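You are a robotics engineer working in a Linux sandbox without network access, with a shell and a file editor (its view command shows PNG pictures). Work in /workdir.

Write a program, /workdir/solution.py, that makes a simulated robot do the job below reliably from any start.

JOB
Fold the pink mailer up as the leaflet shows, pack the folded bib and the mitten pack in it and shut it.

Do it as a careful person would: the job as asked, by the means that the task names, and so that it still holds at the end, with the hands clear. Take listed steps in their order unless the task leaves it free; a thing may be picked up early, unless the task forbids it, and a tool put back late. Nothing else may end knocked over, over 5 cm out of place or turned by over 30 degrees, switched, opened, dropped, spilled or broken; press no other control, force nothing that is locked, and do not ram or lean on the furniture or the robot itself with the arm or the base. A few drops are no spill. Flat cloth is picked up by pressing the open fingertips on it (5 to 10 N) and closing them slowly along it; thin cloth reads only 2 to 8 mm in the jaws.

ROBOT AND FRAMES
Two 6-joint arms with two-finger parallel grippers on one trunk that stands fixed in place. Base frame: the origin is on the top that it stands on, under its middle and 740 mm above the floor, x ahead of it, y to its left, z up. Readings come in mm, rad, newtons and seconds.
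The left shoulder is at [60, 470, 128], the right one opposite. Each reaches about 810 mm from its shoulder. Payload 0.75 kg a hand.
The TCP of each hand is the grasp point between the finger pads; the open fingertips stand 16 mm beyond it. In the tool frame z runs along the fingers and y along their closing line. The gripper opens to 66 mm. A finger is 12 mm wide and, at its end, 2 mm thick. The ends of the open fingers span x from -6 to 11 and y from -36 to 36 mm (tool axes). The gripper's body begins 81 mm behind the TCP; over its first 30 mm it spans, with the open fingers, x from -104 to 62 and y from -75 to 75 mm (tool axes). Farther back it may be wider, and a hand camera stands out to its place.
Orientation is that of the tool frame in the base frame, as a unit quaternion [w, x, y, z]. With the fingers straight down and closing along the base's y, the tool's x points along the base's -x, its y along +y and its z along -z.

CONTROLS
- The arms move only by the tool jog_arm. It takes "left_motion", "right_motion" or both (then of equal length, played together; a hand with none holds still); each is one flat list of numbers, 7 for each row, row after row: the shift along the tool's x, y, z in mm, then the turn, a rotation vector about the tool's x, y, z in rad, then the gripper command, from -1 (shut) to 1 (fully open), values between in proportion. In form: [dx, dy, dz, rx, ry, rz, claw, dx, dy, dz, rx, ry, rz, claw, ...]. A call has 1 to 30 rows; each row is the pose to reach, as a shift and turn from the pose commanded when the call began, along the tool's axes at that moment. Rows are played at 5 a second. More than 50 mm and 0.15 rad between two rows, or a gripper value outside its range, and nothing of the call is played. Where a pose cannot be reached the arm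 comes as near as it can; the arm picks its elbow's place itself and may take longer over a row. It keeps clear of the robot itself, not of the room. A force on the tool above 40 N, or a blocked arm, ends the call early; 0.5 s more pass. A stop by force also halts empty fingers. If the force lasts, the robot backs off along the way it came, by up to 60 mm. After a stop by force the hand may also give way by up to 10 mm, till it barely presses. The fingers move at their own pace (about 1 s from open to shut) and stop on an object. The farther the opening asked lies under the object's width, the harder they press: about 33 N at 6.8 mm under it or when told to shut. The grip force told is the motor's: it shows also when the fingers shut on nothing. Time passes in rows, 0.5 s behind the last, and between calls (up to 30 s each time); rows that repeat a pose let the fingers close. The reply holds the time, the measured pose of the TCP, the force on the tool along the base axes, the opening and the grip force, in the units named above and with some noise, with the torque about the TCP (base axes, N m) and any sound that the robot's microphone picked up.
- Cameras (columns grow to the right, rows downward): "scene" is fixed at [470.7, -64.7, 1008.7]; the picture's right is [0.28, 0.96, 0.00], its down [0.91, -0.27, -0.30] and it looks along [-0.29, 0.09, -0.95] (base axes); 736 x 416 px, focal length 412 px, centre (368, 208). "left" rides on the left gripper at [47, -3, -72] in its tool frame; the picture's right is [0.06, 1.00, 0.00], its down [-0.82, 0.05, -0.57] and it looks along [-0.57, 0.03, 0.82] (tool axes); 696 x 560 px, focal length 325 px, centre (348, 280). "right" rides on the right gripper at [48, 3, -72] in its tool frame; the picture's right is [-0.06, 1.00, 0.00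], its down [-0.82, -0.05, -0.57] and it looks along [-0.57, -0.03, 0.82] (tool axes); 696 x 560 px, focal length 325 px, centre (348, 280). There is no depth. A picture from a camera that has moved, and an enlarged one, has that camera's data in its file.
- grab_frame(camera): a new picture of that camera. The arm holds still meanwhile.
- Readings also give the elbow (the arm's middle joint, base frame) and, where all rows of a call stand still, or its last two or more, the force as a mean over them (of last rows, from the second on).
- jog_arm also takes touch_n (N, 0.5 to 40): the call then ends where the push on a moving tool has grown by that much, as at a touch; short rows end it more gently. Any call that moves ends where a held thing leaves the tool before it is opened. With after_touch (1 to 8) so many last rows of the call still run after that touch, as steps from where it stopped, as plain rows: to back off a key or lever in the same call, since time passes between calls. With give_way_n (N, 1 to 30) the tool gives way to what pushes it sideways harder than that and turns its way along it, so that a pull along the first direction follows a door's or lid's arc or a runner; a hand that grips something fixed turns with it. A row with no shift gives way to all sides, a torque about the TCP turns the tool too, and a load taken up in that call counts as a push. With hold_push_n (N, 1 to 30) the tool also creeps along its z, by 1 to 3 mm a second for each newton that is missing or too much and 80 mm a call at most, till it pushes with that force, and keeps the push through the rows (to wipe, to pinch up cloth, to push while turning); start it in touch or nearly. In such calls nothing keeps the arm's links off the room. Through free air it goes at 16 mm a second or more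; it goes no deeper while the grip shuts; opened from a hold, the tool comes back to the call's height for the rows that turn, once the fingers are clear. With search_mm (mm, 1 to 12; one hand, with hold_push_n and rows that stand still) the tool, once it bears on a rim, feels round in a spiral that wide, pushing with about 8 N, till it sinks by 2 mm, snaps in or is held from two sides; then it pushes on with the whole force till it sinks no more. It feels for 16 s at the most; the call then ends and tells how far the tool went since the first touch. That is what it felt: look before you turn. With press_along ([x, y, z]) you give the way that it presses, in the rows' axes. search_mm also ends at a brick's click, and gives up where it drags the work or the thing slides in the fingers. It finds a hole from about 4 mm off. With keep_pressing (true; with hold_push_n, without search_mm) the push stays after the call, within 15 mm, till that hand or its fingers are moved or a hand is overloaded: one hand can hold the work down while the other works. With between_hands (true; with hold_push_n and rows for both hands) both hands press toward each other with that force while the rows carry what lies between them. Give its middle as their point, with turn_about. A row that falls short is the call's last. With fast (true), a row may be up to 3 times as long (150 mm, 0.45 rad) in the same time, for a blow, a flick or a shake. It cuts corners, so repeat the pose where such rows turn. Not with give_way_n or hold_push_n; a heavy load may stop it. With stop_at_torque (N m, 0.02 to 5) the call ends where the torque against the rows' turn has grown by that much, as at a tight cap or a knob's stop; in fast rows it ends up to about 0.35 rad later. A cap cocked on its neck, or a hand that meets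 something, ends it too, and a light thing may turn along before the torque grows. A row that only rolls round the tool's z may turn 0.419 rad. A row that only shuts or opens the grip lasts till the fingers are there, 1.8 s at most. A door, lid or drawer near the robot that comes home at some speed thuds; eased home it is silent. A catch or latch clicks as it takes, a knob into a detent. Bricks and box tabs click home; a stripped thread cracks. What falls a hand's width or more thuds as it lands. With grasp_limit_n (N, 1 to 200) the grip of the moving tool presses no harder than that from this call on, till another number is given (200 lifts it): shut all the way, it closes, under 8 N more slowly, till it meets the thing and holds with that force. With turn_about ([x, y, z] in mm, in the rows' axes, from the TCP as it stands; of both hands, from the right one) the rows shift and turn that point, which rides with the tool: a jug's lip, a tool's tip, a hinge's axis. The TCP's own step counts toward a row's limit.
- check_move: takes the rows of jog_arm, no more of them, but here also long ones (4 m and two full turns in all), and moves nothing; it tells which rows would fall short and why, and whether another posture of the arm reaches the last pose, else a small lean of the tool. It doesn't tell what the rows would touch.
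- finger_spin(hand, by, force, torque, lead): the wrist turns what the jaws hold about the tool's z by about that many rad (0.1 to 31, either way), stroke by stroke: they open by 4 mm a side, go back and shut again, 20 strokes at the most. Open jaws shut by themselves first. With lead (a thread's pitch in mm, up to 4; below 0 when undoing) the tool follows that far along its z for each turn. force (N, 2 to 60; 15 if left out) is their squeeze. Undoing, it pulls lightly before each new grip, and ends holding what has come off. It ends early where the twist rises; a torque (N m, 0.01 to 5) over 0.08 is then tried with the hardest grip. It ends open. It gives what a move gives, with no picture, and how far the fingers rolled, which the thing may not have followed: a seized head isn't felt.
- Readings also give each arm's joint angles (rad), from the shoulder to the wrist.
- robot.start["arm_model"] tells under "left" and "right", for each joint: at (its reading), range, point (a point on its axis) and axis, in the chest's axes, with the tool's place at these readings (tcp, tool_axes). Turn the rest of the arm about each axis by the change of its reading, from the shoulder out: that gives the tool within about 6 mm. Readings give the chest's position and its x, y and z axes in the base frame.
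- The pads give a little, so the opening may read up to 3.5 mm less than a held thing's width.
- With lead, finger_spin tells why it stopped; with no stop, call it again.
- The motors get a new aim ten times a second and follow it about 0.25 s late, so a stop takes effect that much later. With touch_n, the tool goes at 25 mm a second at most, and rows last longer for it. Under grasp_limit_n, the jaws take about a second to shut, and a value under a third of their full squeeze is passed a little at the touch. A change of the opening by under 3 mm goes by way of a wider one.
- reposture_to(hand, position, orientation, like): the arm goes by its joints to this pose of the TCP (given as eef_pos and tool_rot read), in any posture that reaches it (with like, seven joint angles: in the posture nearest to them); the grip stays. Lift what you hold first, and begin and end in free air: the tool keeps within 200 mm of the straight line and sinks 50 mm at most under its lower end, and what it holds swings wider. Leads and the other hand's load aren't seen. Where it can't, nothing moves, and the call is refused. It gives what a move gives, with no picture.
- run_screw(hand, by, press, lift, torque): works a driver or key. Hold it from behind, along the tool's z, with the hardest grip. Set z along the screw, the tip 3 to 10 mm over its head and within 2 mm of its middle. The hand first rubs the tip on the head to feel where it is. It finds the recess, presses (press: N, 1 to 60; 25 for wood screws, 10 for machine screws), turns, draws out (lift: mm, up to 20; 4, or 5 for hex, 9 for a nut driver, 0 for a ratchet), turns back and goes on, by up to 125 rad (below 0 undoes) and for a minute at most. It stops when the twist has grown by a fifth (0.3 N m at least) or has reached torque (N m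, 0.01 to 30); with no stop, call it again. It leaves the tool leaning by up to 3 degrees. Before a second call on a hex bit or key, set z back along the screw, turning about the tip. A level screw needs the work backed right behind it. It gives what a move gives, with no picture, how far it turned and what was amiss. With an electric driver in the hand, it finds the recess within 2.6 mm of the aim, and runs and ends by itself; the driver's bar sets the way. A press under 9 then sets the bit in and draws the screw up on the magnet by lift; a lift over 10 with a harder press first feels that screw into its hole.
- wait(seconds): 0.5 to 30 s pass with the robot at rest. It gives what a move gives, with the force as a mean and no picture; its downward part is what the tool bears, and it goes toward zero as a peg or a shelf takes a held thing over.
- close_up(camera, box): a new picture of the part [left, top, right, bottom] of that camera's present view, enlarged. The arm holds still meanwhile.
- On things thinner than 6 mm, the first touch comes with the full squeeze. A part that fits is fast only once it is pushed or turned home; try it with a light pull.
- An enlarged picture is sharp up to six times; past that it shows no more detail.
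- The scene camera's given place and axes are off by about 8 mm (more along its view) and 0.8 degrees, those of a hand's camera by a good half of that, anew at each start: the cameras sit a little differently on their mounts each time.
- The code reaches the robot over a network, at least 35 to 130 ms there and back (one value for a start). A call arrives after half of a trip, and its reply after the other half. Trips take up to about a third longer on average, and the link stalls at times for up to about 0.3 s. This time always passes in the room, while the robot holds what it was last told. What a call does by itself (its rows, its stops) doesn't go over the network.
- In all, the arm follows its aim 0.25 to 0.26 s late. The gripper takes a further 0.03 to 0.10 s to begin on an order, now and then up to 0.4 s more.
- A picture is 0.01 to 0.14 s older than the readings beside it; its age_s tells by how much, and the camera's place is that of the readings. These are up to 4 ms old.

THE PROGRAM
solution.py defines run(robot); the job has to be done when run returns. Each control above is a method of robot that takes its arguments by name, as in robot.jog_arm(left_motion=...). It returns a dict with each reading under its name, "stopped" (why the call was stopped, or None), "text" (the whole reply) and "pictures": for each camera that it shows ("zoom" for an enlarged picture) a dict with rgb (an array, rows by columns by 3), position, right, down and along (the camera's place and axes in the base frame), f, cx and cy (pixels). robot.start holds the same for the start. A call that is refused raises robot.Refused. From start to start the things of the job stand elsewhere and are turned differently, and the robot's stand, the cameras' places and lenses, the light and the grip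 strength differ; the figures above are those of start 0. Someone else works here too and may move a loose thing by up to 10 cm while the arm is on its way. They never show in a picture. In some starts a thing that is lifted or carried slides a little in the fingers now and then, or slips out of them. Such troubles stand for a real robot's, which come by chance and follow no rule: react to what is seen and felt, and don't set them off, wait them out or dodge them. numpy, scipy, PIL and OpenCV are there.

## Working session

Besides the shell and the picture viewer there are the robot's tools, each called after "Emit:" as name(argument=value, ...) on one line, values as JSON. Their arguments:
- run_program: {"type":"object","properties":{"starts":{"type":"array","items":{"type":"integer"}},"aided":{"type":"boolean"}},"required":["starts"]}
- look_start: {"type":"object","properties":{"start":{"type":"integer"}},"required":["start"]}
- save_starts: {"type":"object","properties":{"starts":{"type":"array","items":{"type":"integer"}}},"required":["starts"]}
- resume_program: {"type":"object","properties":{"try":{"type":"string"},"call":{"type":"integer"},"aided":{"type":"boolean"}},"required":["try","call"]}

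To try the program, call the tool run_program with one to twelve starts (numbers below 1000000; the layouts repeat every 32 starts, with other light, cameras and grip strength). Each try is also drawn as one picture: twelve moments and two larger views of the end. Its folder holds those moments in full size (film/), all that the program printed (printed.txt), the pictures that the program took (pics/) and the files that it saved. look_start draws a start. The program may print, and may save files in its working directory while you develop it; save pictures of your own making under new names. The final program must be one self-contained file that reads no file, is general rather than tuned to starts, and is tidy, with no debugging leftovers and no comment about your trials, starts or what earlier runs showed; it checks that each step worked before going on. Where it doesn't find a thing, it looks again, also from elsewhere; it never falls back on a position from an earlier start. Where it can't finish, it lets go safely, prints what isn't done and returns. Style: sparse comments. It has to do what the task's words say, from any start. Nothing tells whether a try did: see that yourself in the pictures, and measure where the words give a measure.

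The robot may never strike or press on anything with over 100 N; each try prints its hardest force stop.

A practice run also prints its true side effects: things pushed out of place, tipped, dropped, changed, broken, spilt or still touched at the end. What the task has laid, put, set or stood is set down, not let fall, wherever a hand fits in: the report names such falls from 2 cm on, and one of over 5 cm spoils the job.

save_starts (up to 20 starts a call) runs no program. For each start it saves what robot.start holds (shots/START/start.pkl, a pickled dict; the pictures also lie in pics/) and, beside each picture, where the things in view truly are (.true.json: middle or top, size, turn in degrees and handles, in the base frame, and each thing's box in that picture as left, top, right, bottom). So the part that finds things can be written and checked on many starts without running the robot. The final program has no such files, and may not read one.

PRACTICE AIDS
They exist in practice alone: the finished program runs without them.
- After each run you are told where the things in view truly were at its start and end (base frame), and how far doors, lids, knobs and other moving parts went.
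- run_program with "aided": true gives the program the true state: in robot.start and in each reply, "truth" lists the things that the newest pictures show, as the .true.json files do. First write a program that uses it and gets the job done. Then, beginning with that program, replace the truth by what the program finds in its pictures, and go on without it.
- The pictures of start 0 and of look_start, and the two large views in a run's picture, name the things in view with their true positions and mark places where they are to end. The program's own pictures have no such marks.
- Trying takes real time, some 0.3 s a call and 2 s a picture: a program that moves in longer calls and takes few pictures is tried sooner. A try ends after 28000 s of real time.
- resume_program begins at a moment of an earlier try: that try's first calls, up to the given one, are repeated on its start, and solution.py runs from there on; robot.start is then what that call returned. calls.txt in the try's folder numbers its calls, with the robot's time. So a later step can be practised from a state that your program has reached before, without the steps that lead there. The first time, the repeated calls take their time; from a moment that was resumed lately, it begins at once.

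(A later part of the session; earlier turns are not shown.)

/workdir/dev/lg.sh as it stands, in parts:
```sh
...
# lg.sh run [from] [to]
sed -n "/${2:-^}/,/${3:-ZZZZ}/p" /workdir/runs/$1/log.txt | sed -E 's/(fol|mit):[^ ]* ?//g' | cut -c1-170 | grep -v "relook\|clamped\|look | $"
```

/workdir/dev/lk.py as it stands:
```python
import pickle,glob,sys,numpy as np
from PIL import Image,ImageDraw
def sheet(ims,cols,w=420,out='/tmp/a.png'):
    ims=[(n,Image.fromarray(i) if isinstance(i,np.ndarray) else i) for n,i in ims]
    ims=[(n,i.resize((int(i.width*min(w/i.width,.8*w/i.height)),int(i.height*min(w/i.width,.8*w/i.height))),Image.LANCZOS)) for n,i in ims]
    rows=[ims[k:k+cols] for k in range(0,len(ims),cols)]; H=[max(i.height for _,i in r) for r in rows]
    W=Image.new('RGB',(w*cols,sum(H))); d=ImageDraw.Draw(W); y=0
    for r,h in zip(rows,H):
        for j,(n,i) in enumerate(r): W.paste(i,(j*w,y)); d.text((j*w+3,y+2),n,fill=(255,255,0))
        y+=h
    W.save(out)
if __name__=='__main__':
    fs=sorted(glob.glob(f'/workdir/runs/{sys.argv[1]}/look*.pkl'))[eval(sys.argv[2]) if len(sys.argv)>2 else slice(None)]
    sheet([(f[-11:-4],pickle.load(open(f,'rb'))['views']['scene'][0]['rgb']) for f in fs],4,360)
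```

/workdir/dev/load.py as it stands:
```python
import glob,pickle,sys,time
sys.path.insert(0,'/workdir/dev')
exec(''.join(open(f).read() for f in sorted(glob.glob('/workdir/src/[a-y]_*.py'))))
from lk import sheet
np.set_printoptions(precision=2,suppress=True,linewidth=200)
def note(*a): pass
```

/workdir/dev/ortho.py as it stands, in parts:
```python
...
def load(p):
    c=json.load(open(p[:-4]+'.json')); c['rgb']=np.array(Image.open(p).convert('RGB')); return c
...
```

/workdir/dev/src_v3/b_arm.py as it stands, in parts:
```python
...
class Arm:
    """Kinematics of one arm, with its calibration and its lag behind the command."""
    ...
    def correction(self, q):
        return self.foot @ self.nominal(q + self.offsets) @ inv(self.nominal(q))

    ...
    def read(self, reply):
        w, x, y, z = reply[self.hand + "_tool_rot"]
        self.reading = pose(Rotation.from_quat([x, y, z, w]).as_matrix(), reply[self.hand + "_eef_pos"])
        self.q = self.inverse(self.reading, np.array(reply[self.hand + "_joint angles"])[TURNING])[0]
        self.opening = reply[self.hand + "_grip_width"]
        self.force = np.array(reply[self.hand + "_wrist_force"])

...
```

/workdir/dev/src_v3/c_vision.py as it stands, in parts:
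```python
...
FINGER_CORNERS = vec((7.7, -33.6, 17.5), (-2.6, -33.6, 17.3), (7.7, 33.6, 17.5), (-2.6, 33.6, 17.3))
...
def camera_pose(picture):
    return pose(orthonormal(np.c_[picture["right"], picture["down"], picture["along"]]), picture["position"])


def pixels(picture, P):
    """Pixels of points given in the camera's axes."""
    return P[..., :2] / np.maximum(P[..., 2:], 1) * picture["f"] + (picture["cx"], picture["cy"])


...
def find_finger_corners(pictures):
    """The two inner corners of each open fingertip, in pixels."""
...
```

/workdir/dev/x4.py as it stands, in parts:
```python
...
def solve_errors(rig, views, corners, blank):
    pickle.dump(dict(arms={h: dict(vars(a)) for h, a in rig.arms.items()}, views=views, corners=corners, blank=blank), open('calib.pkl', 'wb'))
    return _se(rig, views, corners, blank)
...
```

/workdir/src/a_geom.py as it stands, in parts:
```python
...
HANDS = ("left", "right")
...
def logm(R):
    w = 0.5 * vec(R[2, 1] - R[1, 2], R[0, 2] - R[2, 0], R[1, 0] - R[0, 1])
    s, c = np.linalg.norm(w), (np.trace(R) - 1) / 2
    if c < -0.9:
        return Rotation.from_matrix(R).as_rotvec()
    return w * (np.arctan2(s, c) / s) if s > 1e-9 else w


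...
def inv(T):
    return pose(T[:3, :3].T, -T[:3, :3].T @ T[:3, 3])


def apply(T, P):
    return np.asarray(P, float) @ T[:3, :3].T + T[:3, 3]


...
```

Emit:
run_program(starts=[64,91,15,66,63,12,9,88], aided=true)

```text
start 64: the program ran to its end; ended at 321 s after 137 calls; force stops 0; side effects: gift box right front ear is still touched; picture: runs/061_start64/film.png
truly, at the start (base frame, mm): pink mailer middle [220.0, 46.0, 2.0], turned 124.0 degrees; folded bib middle [203.0, -349.0, 9.0], turned 58.0 degrees; mitten pack middle [119.0, 347.0, 9.0], turned -138.0 degrees; pink mailer left inner wall middle [325.0, -111.0, 2.0], turned to 0.0 degrees (shut 90.0, open 0.0); pink mailer left wall top middle [306.0, -83.0, 2.0], turned to 0.0 degrees (shut 90.0, open 0.0); pink mailer left outer wall middle [286.0, -54.0, 2.0], turned to -0.0 degrees (shut 90.0, open 0.0); pink mailer left front ear middle [350.0, 2.0, 2.0], turned to -0.0 degrees (shut 90.0, open 0.0); pink mailer left back ear middle [210.0, -91.0, 2.0], turned to 0.0 degrees (shut 90.0, open 0.0); pink mailer front wall middle [290.0, 93.0, 2.0], turned to 0.0 degrees (shut 90.0, open 0.0); pink mailer right front ear middle [229.0, 183.0, 2.0], turned to -0.0 degrees (shut 90.0, open 0.0); pink mailer back wall middle [148.0, -2.0, 2.0], turned to -0.0 degrees (shut 90.0, open 0.0); pink mailer left lid wing middle [135.0, -132.0, 2.0], turned to 0.0 degrees (shut 90.0, open 0.0); pink mailer lid middle [79.0, -49.0, 2.0], turned to -0.0 degrees (shut 90.0, open 0.0); pink mailer right outer wall middle [153.0, 145.0, 2.0], turned to -0.0 degrees (shut 90.0, open 0.0); pink mailer right inner wall middle [114.0, 203.0, 2.0], turned to 0.0 degrees (shut 90.0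, open 0.0); pink mailer right back ear middle [89.0, 89.0, 2.0], turned to 0.0 degrees (shut 90.0, open 0.0)
truly, at the end (base frame, mm): pink mailer middle [228.0, 24.0, 2.0], turned 123.0 degrees; folded bib middle [232.0, -451.0, 9.0], turned 0.0 degrees; pink mailer inside top [225.0, 21.0, 3.0], turned 123.0 degrees; mitten pack middle [241.0, 451.0, 9.0], turned 0.0 degrees; pink mailer right front ear middle [242.0, 156.0, 17.0], turned to 40.4 degrees (shut 90.0, open 0.0); pink mailer right outer wall middle [163.0, 124.0, 2.0], turned to 0.1 degrees (shut 90.0, open 0.0); pink mailer right wall top middle [144.0, 153.0, 2.0], turned to -0.1 degrees (shut 90.0, open 0.0); pink mailer front wall middle [300.0, 70.0, 2.0], turned to -0.1 degrees (shut 90.0, open 0.0); pink mailer right inner wall middle [125.0, 182.0, 2.0], turned to -0.0 degrees (shut 90.0, open 0.0); pink mailer right back ear middle [98.0, 69.0, 2.0], turned to 0.1 degrees (shut 90.0, open 0.0); pink mailer back wall middle [157.0, -23.0, 2.0], turned to -0.1 degrees (shut 90.0, open 0.0); pink mailer left front ear middle [358.0, -21.0, 2.0], turned to 0.7 degrees (shut 90.0, open 0.0); pink mailer left outer wall middle [294.0, -77.0, 2.0], turned to 0.4 degrees (shut 90.0, open 0.0); pink mailer right lid wing middle [32.0, 15.0, 2.0], turned to 0.0 degrees (shut 90.0, open 0.0); pink mailer left wall top middle [313.0, -106.0, 2.0], turned to -0.0 degrees (shut 90.0, open 0.0); pink mailer left back ear middle [218.0, -113.0, 2.0], turned to 0.3 degrees (shut 90.0, open 0.0)
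truly, parts that move: pink mailer left inner wall turns from 90 (shut) to 0 (open) degrees: 0 at the start, 0 to 0 on the way, -0 at the end; pink mailer left wall top turns from 90 (shut) to 0 (open) degrees: 0 at the start, 0 to 0 on the way, -0 at the end; pink mailer left outer wall turns from 90 (shut) to 0 (open) degrees: -0 at the start, -0 to 0.4 on the way, 0.4 at the end; pink mailer left front ear turns from 90 (shut) to 0 (open) degrees: -0 at the start, -0 to 0.7 on the way, 0.7 at the end; pink mailer left back ear turns from 90 (shut) to 0 (open) degrees: 0 at the start, 0 to 0.4 on the way, 0.3 at the end; pink mailer front wall turns from 90 (shut) to 0 (open) degrees: 0 at the start, -0.1 to 0 on the way, -0.1 at the end; pink mailer right front ear turns from 90 (shut) to 0 (open) degrees: -0 at the start, -0 to 52.4 on the way, 40.4 at the end; pink mailer back wall turns from 90 (shut) to 0 (open) degrees: -0 at the start, -0.1 to -0 on the way, -0.1 at the end

start 91: the program ran to its end; ended at 244 s after 103 calls; force stops 0; side effects: gift box left front ear is still touched; picture: runs/061_start91/film.png
truly, at the start (base frame, mm): pink mailer middle [214.0, -49.0, 2.0], turned 85.0 degrees; folded bib middle [210.0, -365.0, 9.0], turned -110.0 degrees; pink mailer inside top [210.0, -48.0, 3.0], turned 85.0 degrees; pink mailer right front ear middle [308.0, 52.0, 2.0], turned to -0.0 degrees (shut 90.0, open 0.0); pink mailer right wall top middle [229.0, 105.0, 2.0], turned to 0.0 degrees (shut 90.0, open 0.0); pink mailer right outer wall middle [226.0, 71.0, 2.0], turned to -0.0 degrees (shut 90.0, open 0.0); pink mailer left front ear middle [288.0, -165.0, 2.0], turned to -0.0 degrees (shut 90.0, open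 0.0); pink mailer right inner wall middle [232.0, 140.0, 2.0], turned to 0.0 degrees (shut 90.0, open 0.0); pink mailer front wall middle [299.0, -57.0, 2.0], turned to 0.0 degrees (shut 90.0, open 0.0); pink mailer left outer wall middle [203.0, -168.0, 2.0], turned to -0.0 degrees (shut 90.0, open 0.0); pink mailer left wall top middle [200.0, -203.0, 2.0], turned to 0.0 degrees (shut 90.0, open 0.0); pink mailer left inner wall middle [197.0, -237.0, 2.0], turned to 0.0 degrees (shut 90.0, open 0.0); pink mailer right back ear middle [141.0, 67.0, 2.0], turned to 0.0 degrees (shut 90.0, open 0.0); pink mailer left back ear middle [120.0, -149.0, 2.0], turned to 0.0 degrees (shut 90.0, open 0.0); pink mailer back wall middle [129.0, -41.0, 2.0], turned to -0.0 degrees (shut 90.0, open 0.0); pink mailer right lid wing middle [55.0, 67.0, 2.0], turned to 0.0 degrees (shut 90.0, open 0.0)
truly, at the end (base frame, mm): pink mailer middle [216.0, -44.0, 2.0], turned 85.0 degrees; folded bib middle [237.0, -450.0, 9.0], turned 179.0 degrees; pink mailer inside top [212.0, -43.0, 3.0], turned 85.0 degrees; mitten pack middle [230.0, 454.0, 9.0], turned -180.0 degrees; pink mailer left front ear middle [291.0, -153.0, 17.0], turned to 40.7 degrees (shut 90.0, open 0.0); pink mailer left outer wall middle [206.0, -163.0, 2.0], turned to 0.1 degrees (shut 90.0, open 0.0); pink mailer left wall top middle [203.0, -198.0, 2.0], turned to -0.0 degrees (shut 90.0, open 0.0); pink mailer front wall middle [301.0, -51.0, 2.0], turned to 0.0 degrees (shut 90.0, open 0.0); pink mailer left inner wall middle [200.0, -232.0, 2.0], turned to -0.0 degrees (shut 90.0, open 0.0); pink mailer left back ear middle [123.0, -145.0, 2.0], turned to -0.0 degrees (shut 90.0, open 0.0); pink mailer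 back wall middle [131.0, -36.0, 2.0], turned to -0.1 degrees (shut 90.0, open 0.0); pink mailer right front ear middle [309.0, 57.0, 2.0], turned to 0.7 degrees (shut 90.0, open 0.0); pink mailer right outer wall middle [226.0, 76.0, 2.0], turned to 0.4 degrees (shut 90.0, open 0.0); pink mailer left lid wing middle [39.0, -129.0, 2.0], turned to 0.0 degrees (shut 90.0, open 0.0); pink mailer right wall top middle [229.0, 111.0, 2.0], turned to -0.1 degrees (shut 90.0, open 0.0); pink mailer right back ear middle [141.0, 72.0, 2.0], turned to 0.0 degrees (shut 90.0, open 0.0)
truly, parts that move: pink mailer right front ear turns from 90 (shut) to 0 (open) degrees: -0 at the start, -0 to 0.7 on the way, 0.7 at the end; pink mailer right wall top turns from 90 (shut) to 0 (open) degrees: 0 at the start, -0.1 to 0 on the way, -0.1 at the end; pink mailer right outer wall turns from 90 (shut) to 0 (open) degrees: -0 at the start, -0 to 0.4 on the way, 0.4 at the end; pink mailer left front ear turns from 90 (shut) to 0 (open) degrees: -0 at the start, -0.1 to 40.7 on the way, 40.7 at the end; pink mailer right inner wall turns from 90 (shut) to 0 (open) degrees: 0 at the start, 0 to 0 on the way, -0 at the end; pink mailer front wall turns from 90 (shut) to 0 (open) degrees: 0 at the start, 0 to 0 on the way, 0 at the end; pink mailer left outer wall turns from 90 (shut) to 0 (open) degrees: -0 at the start, -0 to 0.1 on the way, 0.1 at the end; pink mailer left wall top turns from 90 (shut) to 0 (open) degrees: 0 at the start, 0 to 0 on the way, -0 at the end

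start 15: the program ran to its end; ended at 321 s after 131 calls; force stops 0; side effects: gift box right front ear is still touched; picture: runs/061_start15/film.png
truly, at the start (base frame, mm): pink mailer middle [172.0, 68.0, 2.0], turned 121.0 degrees; folded bib middle [102.0, -304.0, 9.0], turned -60.0 degrees; pink mailer inside top [169.0, 66.0, 3.0], turned 121.0 degrees; mitten pack middle [288.0, 310.0, 9.0], turned -11.0 degrees; pink mailer left front ear middle [300.0, 18.0, 2.0], turned to -0.0 degrees (shut 90.0, open 0.0); pink mailer left inner wall middle [269.0, -94.0, 2.0], turned to 0.0 degrees (shut 90.0, open 0.0); pink mailer left wall top middle [252.0, -64.0, 2.0], turned to 0.0 degrees (shut 90.0, open 0.0); pink mailer left outer wall middle [234.0, -35.0, 2.0], turned to -0.0 degrees (shut 90.0, open 0.0); pink mailer front wall middle [246.0, 112.0, 2.0], turned to 0.0 degrees (shut 90.0, open 0.0); pink mailer left back ear middle [156.0, -68.0, 2.0], turned to 0.0 degrees (shut 90.0, open 0.0); pink mailer right front ear middle [189.0, 205.0, 2.0], turned to -0.0 degrees (shut 90.0, open 0.0); pink mailer back wall middle [99.0, 25.0, 2.0], turned to -0.0 degrees (shut 90.0, open 0.0); pink mailer left lid wing middle [78.0, -105.0, 2.0], turned to 0.0 degrees (shut 90.0, open 0.0); pink mailer right outer wall middle [111.0, 171.0, 2.0], turned to -0.0 degrees (shut 90.0, open 0.0); pink mailer right wall top middle [93.0, 201.0, 2.0], turned to 0.0 degrees (shut 90.0, open 0.0); pink mailer lid middle [27.0, -19.0, 2.0], turned to -0.0 degrees (shut 90.0, open 0.0)
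truly, at the end (base frame, mm): pink mailer middle [179.0, 54.0, 2.0], turned 120.0 degrees; folded bib middle [226.0, -453.0, 9.0], turned 180.0 degrees; pink mailer inside top [176.0, 52.0, 3.0], turned 120.0 degrees; mitten pack middle [227.0, 451.0, 9.0], turned 0.0 degrees; pink mailer right front ear middle [200.0, 185.0, 17.0], turned to 40.4 degrees (shut 90.0, open 0.0); pink mailer right outer wall middle [119.0, 158.0, 2.0], turned to 0.0 degrees (shut 90.0, open 0.0); pink mailer right wall top middle [102.0, 188.0, 2.0], turned to -0.1 degrees (shut 90.0, open 0.0); pink mailer front wall middle [253.0, 97.0, 2.0], turned to 0.0 degrees (shut 90.0, open 0.0); pink mailer right inner wall middle [84.0, 218.0, 2.0], turned to -0.0 degrees (shut 90.0, open 0.0); pink mailer right back ear middle [52.0, 106.0, 2.0], turned to 0.1 degrees (shut 90.0, open 0.0); pink mailer back wall middle [105.0, 11.0, 2.0], turned to -0.1 degrees (shut 90.0, open 0.0); pink mailer left front ear middle [307.0, 2.0, 2.0], turned to 0.5 degrees (shut 90.0, open 0.0); pink mailer left outer wall middle [240.0, -50.0, 2.0], turned to 0.8 degrees (shut 90.0, open 0.0); pink mailer right lid wing middle [-18.0, 56.0, 2.0], turned to 0.0 degrees (shut 90.0, open 0.0); pink mailer left wall top middle [257.0, -80.0, 2.0], turned to -0.1 degrees (shut 90.0, open 0.0); pink mailer left back ear middle [161.0, -82.0, 2.0], turned to 0.0 degrees (shut 90.0, open 0.0)
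truly, parts that move: pink mailer left front ear turns from 90 (shut) to 0 (open) degrees: -0 at the start, -0 to 0.6 on the way, 0.5 at the end; pink mailer left inner wall turns from 90 (shut) to 0 (open) degrees: 0 at the start, -0.1 to 0 on the way, -0.1 at the end; pink mailer left wall top turns from 90 (shut) to 0 (open) degrees: 0 at the start, -0.1 to 0 on the way, -0.1 at the end; pink mailer left outer wall turns from 90 (shut) to 0 (open) degrees: -0 at the start, -0 to 0.8 on the way, 0.8 at the end; pink mailer front wall turns from 90 (shut) to 0 (open) degrees: 0 at the start, 0 to 0.1 on the way, 0 at the end; pink mailer left back ear turns from 90 (shut) to 0 (open) degrees: 0 at the start, 0 to 0 on the way, 0 at the end; pink mailer right front ear turns from 90 (shut) to 0 (open) degrees: -0 at the start, -0.1 to 51.2 on the way, 40.4 at the end; pink mailer back wall turns from 90 (shut) to 0 (open) degrees: -0 at the start, -0.1 to -0 on the way, -0.1 at the end

start 66: the program ran to its end; ended at 238 s after 99 calls; force stops 0; side effects: gift box right front ear is still touched; picture: runs/061_start66/film.png
truly, at the start (base frame, mm): pink mailer middle [265.0, 45.0, 2.0], turned 93.0 degrees; folded bib middle [202.0, -252.0, 9.0], turned 127.0 degrees; pink mailer inside top [261.0, 45.0, 3.0], turned 93.0 degrees; mitten pack middle [50.0, 242.0, 9.0], turned -55.0 degrees; pink mailer left front ear middle [355.0, -58.0, 2.0], turned to -0.0 degrees (shut 90.0, open 0.0); pink mailer left outer wall middle [272.0, -74.0, 2.0], turned to -0.0 degrees (shut 90.0, open 0.0); pink mailer left wall top middle [274.0, -109.0, 2.0], turned to 0.0 degrees (shut 90.0, open 0.0); pink mailer left inner wall middle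 [276.0, -143.0, 2.0], turned to 0.0 degrees (shut 90.0, open 0.0); pink mailer front wall middle [350.0, 50.0, 2.0], turned to 0.0 degrees (shut 90.0, open 0.0); pink mailer right front ear middle [343.0, 159.0, 2.0], turned to -0.0 degrees (shut 90.0, open 0.0); pink mailer left back ear middle [187.0, -68.0, 2.0], turned to 0.0 degrees (shut 90.0, open 0.0); pink mailer right inner wall middle [255.0, 234.0, 2.0], turned to 0.0 degrees (shut 90.0, open 0.0); pink mailer right wall top middle [257.0, 200.0, 2.0], turned to 0.0 degrees (shut 90.0, open 0.0); pink mailer back wall middle [180.0, 40.0, 2.0], turned to -0.0 degrees (shut 90.0, open 0.0); pink mailer right outer wall middle [258.0, 165.0, 2.0], turned to -0.0 degrees (shut 90.0, open 0.0); pink mailer left lid wing middle [102.0, -64.0, 2.0], turned to 0.0 degrees (shut 90.0, open 0.0)
truly, at the end (base frame, mm): pink mailer middle [270.0, 40.0, 3.0], turned 94.0 degrees; folded bib middle [228.0, -448.0, 9.0], turned 0.0 degrees; pink mailer inside top [266.0, 39.0, 4.0], turned 94.0 degrees; mitten pack middle [227.0, 457.0, 9.0], turned 1.0 degrees; pink mailer right front ear middle [347.0, 148.0, 18.0], turned to 41.0 degrees (shut 90.0, open 0.0); pink mailer right outer wall middle [261.0, 159.0, 3.0], turned to 0.4 degrees (shut 90.0, open 0.0); pink mailer right wall top middle [259.0, 194.0, 3.0], turned to -0.1 degrees (shut 90.0, open 0.0); pink mailer front wall middle [355.0, 45.0, 2.0], turned to -1.7 degrees (shut 90.0, open 0.0); pink mailer right inner wall middle [257.0, 228.0, 3.0], turned to -0.0 degrees (shut 90.0, open 0.0); pink mailer right back ear middle [178.0, 142.0, 2.0], turned to -0.0 degrees (shut 90.0, open 0.0); pink mailer back wall middle [184.0, 34.0, 3.0], turned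 to -0.1 degrees (shut 90.0, open 0.0); pink mailer left front ear middle [361.0, -63.0, 3.0], turned to 0.3 degrees (shut 90.0, open 0.0); pink mailer left outer wall middle [278.0, -80.0, 3.0], turned to 0.2 degrees (shut 90.0, open 0.0); pink mailer right lid wing middle [94.0, 128.0, 2.0], turned to 0.0 degrees (shut 90.0, open 0.0); pink mailer left wall top middle [280.0, -115.0, 3.0], turned to -0.0 degrees (shut 90.0, open 0.0); pink mailer left back ear middle [193.0, -75.0, 3.0], turned to 0.0 degrees (shut 90.0, open 0.0)
truly, parts that move: pink mailer left front ear turns from 90 (shut) to 0 (open) degrees: -0 at the start, -0 to 0.3 on the way, 0.3 at the end; pink mailer left outer wall turns from 90 (shut) to 0 (open) degrees: -0 at the start, -0 to 0.2 on the way, 0.2 at the end; pink mailer left wall top turns from 90 (shut) to 0 (open) degrees: 0 at the start, 0 to 0 on the way, -0 at the end; pink mailer left inner wall turns from 90 (shut) to 0 (open) degrees: 0 at the start, 0 to 0 on the way, -0 at the end; pink mailer front wall turns from 90 (shut) to 0 (open) degrees: 0 at the start, -1.7 to 0.1 on the way, -1.7 at the end; pink mailer right front ear turns from 90 (shut) to 0 (open) degrees: -0 at the start, -0 to 51.5 on the way, 41 at the end; pink mailer left back ear turns from 90 (shut) to 0 (open) degrees: 0 at the start, 0 to 0 on the way, 0 at the end; pink mailer right inner wall turns from 90 (shut) to 0 (open) degrees: 0 at the start, 0 to 0 on the way, -0 at the end

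start 63: the program ran to its end; ended at 229 s after 100 calls; force stops 0; side effects: gift box left front ear is still touched; picture: runs/061_start63/film.png
truly, at the start (base frame, mm): pink mailer middle [169.0, 53.0, 2.0], turned 58.0 degrees; folded bib middle [47.0, -254.0, 9.0], turned 64.0 degrees; pink mailer inside top [166.0, 55.0, 3.0], turned 58.0 degrees; mitten pack middle [195.0, 367.0, 9.0], turned -39.0 degrees; pink mailer front wall middle [241.0, 8.0, 2.0], turned to 0.0 degrees (shut 90.0, open 0.0); pink mailer right front ear middle [298.0, 100.0, 2.0], turned to -0.0 degrees (shut 90.0, open 0.0); pink mailer left front ear middle [182.0, -84.0, 2.0], turned to -0.0 degrees (shut 90.0, open 0.0); pink mailer right outer wall middle [233.0, 154.0, 2.0], turned to -0.0 degrees (shut 90.0, open 0.0); pink mailer left outer wall middle [105.0, -48.0, 2.0], turned to -0.0 degrees (shut 90.0, open 0.0); pink mailer right inner wall middle [270.0, 213.0, 2.0], turned to 0.0 degrees (shut 90.0, open 0.0); pink mailer right wall top middle [252.0, 184.0, 2.0], turned to 0.0 degrees (shut 90.0, open 0.0); pink mailer left wall top middle [86.0, -78.0, 2.0], turned to 0.0 degrees (shut 90.0, open 0.0); pink mailer back wall middle [97.0, 99.0, 2.0], turned to -0.0 degrees (shut 90.0, open 0.0); pink mailer left inner wall middle [68.0, -107.0, 2.0], turned to 0.0 degrees (shut 90.0, open 0.0); pink mailer right back ear middle [156.0, 190.0, 2.0], turned to 0.0 degrees (shut 90.0, open 0.0); pink mailer left back ear middle [40.0, 6.0, 2.0], turned to 0.0 degrees (shut 90.0, open 0.0)
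truly, at the end (base frame, mm): pink mailer middle [170.0, 54.0, 2.0], turned 57.0 degrees; folded bib middle [224.0, -452.0, 9.0], turned 0.0 degrees; pink mailer inside top [167.0, 56.0, 3.0], turned 57.0 degrees; mitten pack middle [229.0, 451.0, 9.0], turned 1.0 degrees; pink mailer left front ear middle [186.0, -78.0, 17.0], turned to 40.6 degrees (shut 90.0, open 0.0); pink mailer left outer wall middle [106.0, -47.0, 2.0], turned to 0.0 degrees (shut 90.0, open 0.0); pink mailer left wall top middle [87.0, -76.0, 2.0], turned to -0.0 degrees (shut 90.0, open 0.0); pink mailer front wall middle [242.0, 8.0, 2.0], turned to -0.1 degrees (shut 90.0, open 0.0); pink mailer left inner wall middle [69.0, -105.0, 2.0], turned to -0.0 degrees (shut 90.0, open 0.0); pink mailer left back ear middle [41.0, 8.0, 2.0], turned to -0.0 degrees (shut 90.0, open 0.0); pink mailer back wall middle [98.0, 100.0, 2.0], turned to -0.0 degrees (shut 90.0, open 0.0); pink mailer right front ear middle [300.0, 101.0, 2.0], turned to 0.0 degrees (shut 90.0, open 0.0); pink mailer right outer wall middle [235.0, 155.0, 2.0], turned to 0.0 degrees (shut 90.0, open 0.0); pink mailer left lid wing middle [-27.0, 61.0, 2.0], turned to -0.0 degrees (shut 90.0, open 0.0); pink mailer right wall top middle [254.0, 185.0, 2.0], turned to -0.0 degrees (shut 90.0, open 0.0); pink mailer right back ear middle [158.0, 191.0, 2.0], turned to -0.0 degrees (shut 90.0, open 0.0)
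truly, parts that move: pink mailer front wall turns from 90 (shut) to 0 (open) degrees: 0 at the start, -0.1 to 0.1 on the way, -0.1 at the end; pink mailer right front ear turns from 90 (shut) to 0 (open) degrees: -0 at the start, -0 to -0 on the way, 0 at the end; pink mailer left front ear turns from 90 (shut) to 0 (open) degrees: -0 at the start, -0.1 to 48.8 on the way, 40.6 at the end; pink mailer right outer wall turns from 90 (shut) to 0 (open) degrees: -0 at the start, -0 to -0 on the way, 0 at the end; pink mailer left outer wall turns from 90 (shut) to 0 (open) degrees: -0 at the start, -0 to -0 on the way, 0 at the end; pink mailer right inner wall turns from 90 (shut) to 0 (open) degrees: 0 at the start, 0 to 0 on the way, -0 at the end; pink mailer right wall top turns from 90 (shut) to 0 (open) degrees: 0 at the start, 0 to 0 on the way, -0 at the end; pink mailer left wall top turns from 90 (shut) to 0 (open) degrees: 0 at the start, 0 to 0 on the way, -0 at the end

start 12: the program ran to its end; ended at 248 s after 100 calls; force stops 0; side effects: gift box left front ear is still touched; picture: runs/061_start12/film.png
truly, at the start (base frame, mm): pink mailer middle [159.0, -60.0, 2.0], turned 93.0 degrees; folded bib middle [27.0, -299.0, 9.0], turned -50.0 degrees; pink mailer inside top [155.0, -60.0, 3.0], turned 93.0 degrees; mitten pack middle [84.0, 269.0, 9.0], turned 18.0 degrees; pink mailer right front ear middle [237.0, 53.0, 2.0], turned to -0.0 degrees (shut 90.0, open 0.0); pink mailer front wall middle [244.0, -56.0, 2.0], turned to 0.0 degrees (shut 90.0, open 0.0); pink mailer right outer wall middle [153.0, 60.0, 2.0], turned to -0.0 degrees (shut 90.0, open 0.0); pink mailer right wall top middle [151.0,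 94.0, 2.0], turned to 0.0 degrees (shut 90.0, open 0.0); pink mailer right inner wall middle [149.0, 129.0, 2.0], turned to 0.0 degrees (shut 90.0, open 0.0); pink mailer left front ear middle [249.0, -164.0, 2.0], turned to -0.0 degrees (shut 90.0, open 0.0); pink mailer left inner wall middle [169.0, -249.0, 2.0], turned to 0.0 degrees (shut 90.0, open 0.0); pink mailer left wall top middle [167.0, -215.0, 2.0], turned to 0.0 degrees (shut 90.0, open 0.0); pink mailer right back ear middle [69.0, 44.0, 2.0], turned to 0.0 degrees (shut 90.0, open 0.0); pink mailer left outer wall middle [166.0, -180.0, 2.0], turned to -0.0 degrees (shut 90.0, open 0.0); pink mailer back wall middle [74.0, -65.0, 2.0], turned to -0.0 degrees (shut 90.0, open 0.0); pink mailer left back ear middle [81.0, -173.0, 2.0], turned to 0.0 degrees (shut 90.0, open 0.0)
truly, at the end (base frame, mm): pink mailer middle [161.0, -56.0, 2.0], turned 92.0 degrees; pink mailer inside top [157.0, -56.0, 4.0], turned 92.0 degrees; mitten pack middle [232.0, 454.0, 9.0], turned -180.0 degrees; pink mailer left front ear middle [249.0, -155.0, 17.0], turned to 40.7 degrees (shut 90.0, open 0.0); pink mailer left outer wall middle [166.0, -176.0, 2.0], turned to 0.1 degrees (shut 90.0, open 0.0); pink mailer left wall top middle [167.0, -210.0, 2.0], turned to -0.0 degrees (shut 90.0, open 0.0); pink mailer front wall middle [246.0, -52.0, 2.0], turned to -0.7 degrees (shut 90.0, open 0.0); pink mailer left inner wall middle [169.0, -245.0, 2.0], turned to -0.0 degrees (shut 90.0, open 0.0); pink mailer left back ear middle [81.0, -168.0, 2.0], turned to 0.1 degrees (shut 90.0, open 0.0); pink mailer back wall middle [75.0, -59.0, 2.0], turned to -0.1 degrees (shut 90.0, open 0.0); pink mailer right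 front ear middle [241.0, 56.0, 2.0], turned to 0.2 degrees (shut 90.0, open 0.0); pink mailer right outer wall middle [156.0, 64.0, 3.0], turned to 0.7 degrees (shut 90.0, open 0.0); pink mailer left lid wing middle [-4.0, -163.0, 2.0], turned to 0.0 degrees (shut 90.0, open 0.0); pink mailer right wall top middle [155.0, 99.0, 3.0], turned to -0.0 degrees (shut 90.0, open 0.0); pink mailer right back ear middle [73.0, 49.0, 2.0], turned to -0.0 degrees (shut 90.0, open 0.0); pink mailer lid middle [-8.0, -63.0, 2.0], turned to 0.0 degrees (shut 90.0, open 0.0)
truly, parts that move: pink mailer right front ear turns from 90 (shut) to 0 (open) degrees: -0 at the start, -0 to 0.2 on the way, 0.2 at the end; pink mailer front wall turns from 90 (shut) to 0 (open) degrees: 0 at the start, -0.7 to 0.1 on the way, -0.7 at the end; pink mailer right outer wall turns from 90 (shut) to 0 (open) degrees: -0 at the start, -0 to 0.7 on the way, 0.7 at the end; pink mailer right wall top turns from 90 (shut) to 0 (open) degrees: 0 at the start, 0 to 0 on the way, -0 at the end; pink mailer right inner wall turns from 90 (shut) to 0 (open) degrees: 0 at the start, 0 to 0 on the way, -0 at the end; pink mailer left front ear turns from 90 (shut) to 0 (open) degrees: -0 at the start, -0 to 40.7 on the way, 40.7 at the end; pink mailer left inner wall turns from 90 (shut) to 0 (open) degrees: 0 at the start, 0 to 0 on the way, -0 at the end; pink mailer left wall top turns from 90 (shut) to 0 (open) degrees: 0 at the start, 0 to 0 on the way, -0 at the end

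start 9: the program ran to its end; ended at 226 s after 98 calls; force stops 0; side effects: gift box right front ear is still touched; picture: runs/061_start9/film.png
truly, at the start (base frame, mm): pink mailer middle [191.0, -3.0, 2.0], turned 114.0 degrees; folded bib middle [156.0, -333.0, 9.0], turned -127.0 degrees; pink mailer inside top [188.0, -5.0, 3.0], turned 114.0 degrees; mitten pack middle [178.0, 308.0, 9.0], turned 115.0 degrees; pink mailer front wall middle [269.0, 31.0, 2.0], turned to 0.0 degrees (shut 90.0, open 0.0); pink mailer right front ear middle [225.0, 130.0, 2.0], turned to -0.0 degrees (shut 90.0, open 0.0); pink mailer left front ear middle [312.0, -69.0, 2.0], turned to -0.0 degrees (shut 90.0, open 0.0); pink mailer left wall top middle [253.0, -145.0, 2.0], turned to 0.0 degrees (shut 90.0, open 0.0); pink mailer left inner wall middle [267.0, -176.0, 2.0], turned to 0.0 degrees (shut 90.0, open 0.0); pink mailer left outer wall middle [239.0, -113.0, 2.0], turned to -0.0 degrees (shut 90.0, open 0.0); pink mailer right outer wall middle [143.0, 107.0, 2.0], turned to -0.0 degrees (shut 90.0, open 0.0); pink mailer left back ear middle [158.0, -136.0, 2.0], turned to 0.0 degrees (shut 90.0, open 0.0); pink mailer right wall top middle [129.0, 139.0, 2.0], turned to 0.0 degrees (shut 90.0, open 0.0); pink mailer right inner wall middle [115.0, 170.0, 2.0], turned to 0.0 degrees (shut 90.0, open 0.0); pink mailer back wall middle [113.0, -37.0, 2.0], turned to -0.0 degrees (shut 90.0, open 0.0); pink mailer right back ear middle [71.0, 63.0, 2.0], turned to 0.0 degrees (shut 90.0, open 0.0)
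truly, at the end (base frame, mm): pink mailer middle [194.0, -6.0, 2.0], turned 114.0 degrees; folded bib middle [225.0, -453.0, 9.0], turned 179.0 degrees; pink mailer inside top [190.0, -8.0, 3.0], turned 114.0 degrees; mitten pack middle [225.0, 451.0, 9.0], turned -180.0 degrees; pink mailer right front ear middle [228.0, 122.0, 17.0], turned to 40.9 degrees (shut 90.0, open 0.0); pink mailer right outer wall middle [144.0, 103.0, 2.0], turned to 0.0 degrees (shut 90.0, open 0.0); pink mailer right wall top middle [130.0, 135.0, 2.0], turned to -0.0 degrees (shut 90.0, open 0.0); pink mailer front wall middle [271.0, 29.0, 2.0], turned to -0.4 degrees (shut 90.0, open 0.0); pink mailer right inner wall middle [116.0, 166.0, 2.0], turned to -0.0 degrees (shut 90.0, open 0.0); pink mailer right back ear middle [72.0, 58.0, 2.0], turned to -0.0 degrees (shut 90.0, open 0.0); pink mailer back wall middle [116.0, -41.0, 2.0], turned to -0.0 degrees (shut 90.0, open 0.0); pink mailer left front ear middle [315.0, -70.0, 2.0], turned to 0.0 degrees (shut 90.0, open 0.0); pink mailer left outer wall middle [243.0, -115.0, 2.0], turned to 0.2 degrees (shut 90.0, open 0.0); pink mailer right lid wing middle [-2.0, 15.0, 2.0], turned to 0.1 degrees (shut 90.0, open 0.0); pink mailer left wall top middle [258.0, -147.0, 2.0], turned to -0.0 degrees (shut 90.0, open 0.0); pink mailer left back ear middle [162.0, -140.0, 2.0], turned to -0.0 degrees (shut 90.0, open 0.0)
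truly, parts that move: pink mailer front wall turns from 90 (shut) to 0 (open) degrees: 0 at the start, -0.4 to 0.1 on the way, -0.4 at the end; pink mailer right front ear turns from 90 (shut) to 0 (open) degrees: -0 at the start, -0 to 49.9 on the way, 40.9 at the end; pink mailer left front ear turns from 90 (shut) to 0 (open) degrees: -0 at the start, -0 to -0 on the way, 0 at the end; pink mailer left wall top turns from 90 (shut) to 0 (open) degrees: 0 at the start, 0 to 0 on the way, -0 at the end; pink mailer left inner wall turns from 90 (shut) to 0 (open) degrees: 0 at the start, 0 to 0 on the way, -0 at the end; pink mailer left outer wall turns from 90 (shut) to 0 (open) degrees: -0 at the start, -0 to 0.2 on the way, 0.2 at the end; pink mailer right outer wall turns from 90 (shut) to 0 (open) degrees: -0 at the start, -0 to -0 on the way, 0 at the end; pink mailer left back ear turns from 90 (shut) to 0 (open) degrees: 0 at the start, 0 to 0 on the way, -0 at the end

start 88: the program ran to its end; ended at 237 s after 113 calls; force stops 0; side effects: gift box right front ear is still touched; picture: runs/061_start88/film.png
truly, at the start (base frame, mm): pink mailer middle [247.0, -23.0, 2.0], turned 128.0 degrees; folded bib middle [23.0, -298.0, 9.0], turned -166.0 degrees; pink mailer inside top [243.0, -26.0, 3.0], turned 128.0 degrees; mitten pack middle [237.0, 209.0, 9.0], turned -78.0 degrees; pink mailer front wall middle [314.0, 29.0, 2.0], turned to 0.0 degrees (shut 90.0, open 0.0); pink mailer left front ear middle [380.0, -57.0, 2.0], turned to -0.0 degrees (shut 90.0, open 0.0); pink mailer right front ear middle [246.0, 114.0, 2.0], turned to -0.0 degrees (shut 90.0, open 0.0); pink mailer left outer wall middle [320.0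, -118.0, 2.0], turned to -0.0 degrees (shut 90.0, open 0.0); pink mailer right outer wall middle [173.0, 72.0, 2.0], turned to -0.0 degrees (shut 90.0, open 0.0); pink mailer left wall top middle [342.0, -145.0, 2.0], turned to 0.0 degrees (shut 90.0, open 0.0); pink mailer right wall top middle [151.0, 99.0, 2.0], turned to 0.0 degrees (shut 90.0, open 0.0); pink mailer back wall middle [179.0, -76.0, 2.0], turned to -0.0 degrees (shut 90.0, open 0.0); pink mailer left inner wall middle [363.0, -172.0, 2.0], turned to 0.0 degrees (shut 90.0, open 0.0); pink mailer left back ear middle [247.0, -161.0, 2.0], turned to 0.0 degrees (shut 90.0, open 0.0); pink mailer right inner wall middle [130.0, 126.0, 2.0], turned to 0.0 degrees (shut 90.0, open 0.0); pink mailer right back ear middle [113.0, 11.0, 2.0], turned to 0.0 degrees (shut 90.0, open 0.0)
truly, at the end (base frame, mm): pink mailer middle [250.0, -27.0, 2.0], turned 128.0 degrees; folded bib middle [233.0, -449.0, 9.0], turned -179.0 degrees; pink mailer inside top [247.0, -29.0, 3.0], turned 128.0 degrees; mitten pack middle [221.0, 454.0, 9.0], turned 1.0 degrees; pink mailer right front ear middle [253.0, 106.0, 18.0], turned to 40.8 degrees (shut 90.0, open 0.0); pink mailer right outer wall middle [176.0, 68.0, 2.0], turned to 0.1 degrees (shut 90.0, open 0.0); pink mailer right wall top middle [155.0, 95.0, 2.0], turned to -0.1 degrees (shut 90.0, open 0.0); pink mailer front wall middle [317.0, 25.0, 2.0], turned to 0.2 degrees (shut 90.0, open 0.0); pink mailer right inner wall middle [134.0, 123.0, 2.0], turned to -0.0 degrees (shut 90.0, open 0.0); pink mailer right back ear middle [117.0, 7.0, 2.0], turned to -0.0 degrees (shut 90.0, open 0.0); pink mailer back wall middle [182.0, -79.0, 2.0], turned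 to -0.0 degrees (shut 90.0, open 0.0); pink mailer left front ear middle [383.0, -62.0, 2.0], turned to 0.1 degrees (shut 90.0, open 0.0); pink mailer left outer wall middle [323.0, -122.0, 2.0], turned to 0.4 degrees (shut 90.0, open 0.0); pink mailer right lid wing middle [54.0, -52.0, 2.0], turned to 0.1 degrees (shut 90.0, open 0.0); pink mailer left wall top middle [345.0, -149.0, 2.0], turned to -0.0 degrees (shut 90.0, open 0.0); pink mailer left back ear middle [250.0, -164.0, 2.0], turned to 0.1 degrees (shut 90.0, open 0.0)
truly, parts that move: pink mailer front wall turns from 90 (shut) to 0 (open) degrees: 0 at the start, 0 to 0.2 on the way, 0.2 at the end; pink mailer left front ear turns from 90 (shut) to 0 (open) degrees: -0 at the start, -0 to 0.1 on the way, 0.1 at the end; pink mailer right front ear turns from 90 (shut) to 0 (open) degrees: -0 at the start, -0 to 40.9 on the way, 40.8 at the end; pink mailer left outer wall turns from 90 (shut) to 0 (open) degrees: -0 at the start, -0 to 0.7 on the way, 0.4 at the end; pink mailer right outer wall turns from 90 (shut) to 0 (open) degrees: -0 at the start, -0 to 0.1 on the way, 0.1 at the end; pink mailer left wall top turns from 90 (shut) to 0 (open) degrees: 0 at the start, 0 to 0 on the way, -0 at the end; pink mailer right wall top turns from 90 (shut) to 0 (open) degrees: 0 at the start, -0.1 to 0 on the way, -0.1 at the end; pink mailer back wall turns from 90 (shut) to 0 (open) degrees: -0 at the start, -0.1 to -0 on the way, -0 at the end
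```

```bash
cd /workdir; for d in runs/061_*; do grep -h -A1 " pry " $d/log.txt 2>/dev/null | grep -v TXT | sed -E 's/(fol|mit):[^ ]* ?//g; s/P [-0-9,]* //; s/[LR]outer=[-0-9]* ?//g' | grep -v '^--' | paste - - | sed -E "s/#[0-9]+ //g; s/^/$(basename $d | sed 's/_start/ /') /" | cut -c1-170; done; grep calibrated runs/061*/log.txt | cut -d' ' -f1-3
cat > dev/c5.py <<'P'
exec(open('/workdir/dev/load.py').read())
for f in sorted(glob.glob('/workdir/runs/06[1-9]_*/calib.pkl')):
    d=pickle.load(open(f,'rb')); rig={}
    for h,v in d['arms'].items():
        a=Arm.__new__(Arm); vars(a).update(v); rig[h]=a
    blank,rest=solve_errors(rig,d['views'],d['corners'],d['blank']); print(f[14:26],round(rest,2),blank[:2,3])
    for h in HANDS:
        arm=rig[h]; o=[]
        for v in d['views'][h]:
            e=inv(v['blank']@inv(blank)@arm.correction(v['q'])@camera_pose(v['picture'])@arm.mount); o.append(f"{np.linalg.norm(apply(e,v['middle'])-v['middle']):.1f}/{np.degrees(np.linalg.norm(logm(e[:3,:3]))):.1f}")
        seat,p,seen=d['corners'][h]
        print('  ',h[0],' '.join(o),'|',' '.join(f'{x:.1f}' for x in np.linalg.norm(pixels(p,apply(inv(seat@arm.mount),FINGER_CORNERS))-seen,axis=1)))
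P
python3 dev/c5.py
```

```text
061 12 pry r 78,-102,12 e -1,2,0 F24/22 -0.6,132.0,1.0 | B159,-58,2 Lfront_ear=0 	pried r 78,-90,43 e -1,1,-1 F23/16 | Lfront_ear=38
061 15 pry l 78,102,12 e -2,-28,17 F4/25 -2.3,106.1,17.7 | B171,69,2 Rfront_ear=0	pried l 78,64,60 e 3,-13,4 F2/23 | B171,70,2
061 15 pry l 78,102,12 e -1,-7,2 F23/23 -1.0,127.2,2.9 | B178,56,2 Lfront_ear=1 Rfront_ear=2	pried l 78,85,45 e 0,-7,6 F18/25 | B178,55,2 Rfront_ear=50
061 63 pry r 78,-102,12 e 1,1,-1 F29/30 0.5,133.2,0.3 | 	pried r 78,-91,43 e 1,0,0 F26/21 | B170,54,2 Lfront_ear=39
061 64 pry l 78,102,12 e 1,-7,1 F21/22 1.2,127.4,1.9 | B223,41,2 Lfront_ear=1	pried l 78,85,44 e 1,-9,2 F4/22 | B222,42,2 Rfront_ear=3
061 64 pry l 78,102,12 e 1,-8,2 F21/23 0.7,126.1,2.9 | B227,25,2	pried l 78,84,45 e -1,-6,4 F14/24 | B228,25,2 Rfront_ear=48
061 66 pry l 78,102,12 e 0,-3,-1 F24/25 -0.2,131.0,-0.2 | B267,42,2 Rfront_ear=0 	pried l 78,89,42 e -1,-6,6 F20/26 | Rfront_ear=48
061 88 pry l 78,102,12 e -1,-2,-1 F29/26 -0.8,131.9,0.1 | B248,-26,2 	pried l 78,90,42 e -1,1,-3 F21/26 | B249,-26,2 Rfront_ear=35
061 9 pry l 78,102,12 e -1,-1,-1 F29/28 -1.1,133.5,0.3 | B192,-5,2	pried l 78,91,43 e -1,-4,6 F19/29 | Rfront_ear=46
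061 91 pry r 78,-102,12 e 1,4,0 F23/22 0.6,130.3,0.7 | B215,-45,2 Lfront_ear=1 Rfront_ear=1	pried r 78,-88,43 e 0,1,0 F24/16 | B215,-44,2 Lfront_ear=39
runs/061_start12/log.txt:#40 calibrated 8.0,8.0,17.7
runs/061_start15/log.txt:#39 calibrated 8.0,8.0,2.4
runs/061_start63/log.txt:#41 calibrated 8.0,8.0,10.9
runs/061_start64/log.txt:#40 calibrated 8.0,8.0,4.2
runs/061_start66/log.txt:#40 calibrated 8.0,8.0,20.3
runs/061_start88/log.txt:#40 calibrated 8.0,8.0,3.3
runs/061_start9/log.txt:#40 calibrated 8.0,8.0,8.5
runs/061_start91/log.txt:#40 calibrated 8.0,8.0,2.6
061_start12/ 1.77 [154.32 -63.63]
   l 0.4/0.1 0.5/0.1 0.3/0.1 0.7/0.0 0.1/0.1 0.7/0.1 0.2/0.1 0.9/0.2 | 0.6 0.3 0.3 0.0
   r 0.6/0.2 1.1/0.2 0.6/0.2 1.1/0.2 1.0/0.3 0.8/0.1 1.0/0.2 0.8/0.1 | 0.4 1.3 7.9 9.2
061_start15/ 0.24 [173.63  70.21]
   l 0.4/0.1 0.4/0.0 0.4/0.1 0.3/0.1 0.5/0.1 0.2/0.0 0.7/0.1 0.2/0.1 | 0.4 0.2 0.0 0.2
   r 0.4/0.1 0.3/0.1 0.4/0.0 0.7/0.1 0.4/0.1 0.3/0.1 0.5/0.1 0.3/0.0 | 0.3 0.1 0.5 0.4
061_start63/ 1.09 [168.94  53.95]
   l 1.1/0.2 0.5/0.2 0.7/0.2 0.6/0.3 0.8/0.2 0.6/0.2 0.3/0.2 1.4/0.2 | 4.5 5.4 0.4 0.9
   r 0.3/0.2 0.3/0.2 0.1/0.1 0.5/0.1 0.6/0.1 0.8/0.2 0.6/0.3 0.5/0.1 | 0.3 0.3 0.6 0.5
061_start64/ 0.42 [208.66  46.87]
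   l 0.6/0.1 0.8/0.1 0.2/0.1 0.6/0.2 0.7/0.2 0.6/0.0 0.6/0.2 1.3/0.0 | 1.0 1.2 0.3 0.2
   r 0.9/0.1 0.2/0.1 0.6/0.1 0.7/0.1 0.5/0.1 0.5/0.1 0.7/0.1 1.0/0.1 | 0.4 0.3 0.6 0.4
061_start66/ 2.03 [264.7   40.83]
   l 1.2/0.3 1.2/0.2 1.2/0.1 0.8/0.1 0.9/0.2 0.8/0.1 0.9/0.1 0.4/0.1 | 9.1 10.6 0.5 1.5
   r 0.8/0.0 0.4/0.3 0.6/0.0 0.3/0.1 0.8/0.2 0.7/0.2 0.7/0.3 0.6/0.0 | 0.3 0.2 0.6 0.4
061_start88/ 0.33 [249.38 -25.99]
   l 0.4/0.1 0.7/0.1 0.5/0.1 0.6/0.1 0.5/0.0 0.2/0.1 0.3/0.1 0.9/0.1 | 0.6 0.4 0.5 0.3
   r 0.1/0.1 0.6/0.1 0.5/0.0 0.5/0.1 0.6/0.1 0.9/0.1 0.6/0.1 0.6/0.1 | 0.5 0.3 0.7 0.4
061_start9/c 0.85 [193.58  -1.97]
   l 0.6/0.1 0.7/0.1 0.4/0.1 0.6/0.1 0.8/0.1 0.6/0.1 0.6/0.1 1.4/0.3 | 3.4 4.3 0.3 0.7
   r 0.1/0.0 0.6/0.1 0.3/0.0 0.4/0.2 0.4/0.1 0.8/0.2 0.4/0.1 0.5/0.0 | 0.4 0.4 0.7 0.5
061_start91/ 0.26 [209.01 -49.79]
   l 0.2/0.1 0.1/0.1 0.2/0.0 0.6/0.0 0.4/0.0 0.3/0.1 0.3/0.1 0.5/0.2 | 0.5 0.4 0.3 0.2
   r 0.7/0.1 0.6/0.1 0.5/0.1 0.4/0.1 0.3/0.1 0.1/0.3 0.3/0.2 0.4/0.1 | 0.2 0.2 0.3 0.2
```

```bash
cd /workdir; cat > dev/c6.py <<'P'
exec(open('/workdir/dev/load.py').read())
ims=[]
for s,h in (('12','right'),('63','left'),('66','left'),('64','left'),('9','left'),('91','left')):
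    d=pickle.load(open(f'/workdir/runs/061_start{s}/calib.pkl','rb')); P=[v['picture'] for v in d['views'][h]]
    c=find_finger_corners(P)
    stack = np.sort([cv2.GaussianBlur(p["rgb"][..., 0].astype("f4"), (0, 0), 0.7) for p in P], axis=0); light = stack[-max(1, len(P) // 3):].mean(0)
    im=cv2.resize(np.dstack([np.clip(light*1.3,0,255).astype('u1')]*3)[190:330,150:550],None,fx=3,fy=3,interpolation=cv2.INTER_NEAREST)
    for u,v in c: cv2.circle(im,(int((u-150)*3),int((v-190)*3)),2,(255,0,0),-1)
    print(s,h,c.ravel()); ims.append((s+h,im))
sheet(ims,2,600)
P
python3 dev/c6.py
```

```text
12 right [235.17 227.98 243.3  256.16 449.9  214.22 443.48 227.81]
63 left [255.07 225.06 257.82 243.23 459.14 237.06 451.56 264.18]
66 left [257.36 226.23 266.51 236.3  464.3  236.44 456.43 263.55]
64 left [246.1  205.3  250.84 236.   479.01 217.43 469.47 248.66]
9 left [262.32 229.85 263.28 254.28 495.97 243.9  485.18 273.77]
91 left [239.9  229.01 244.49 257.14 444.58 238.34 437.93 265.33]
```

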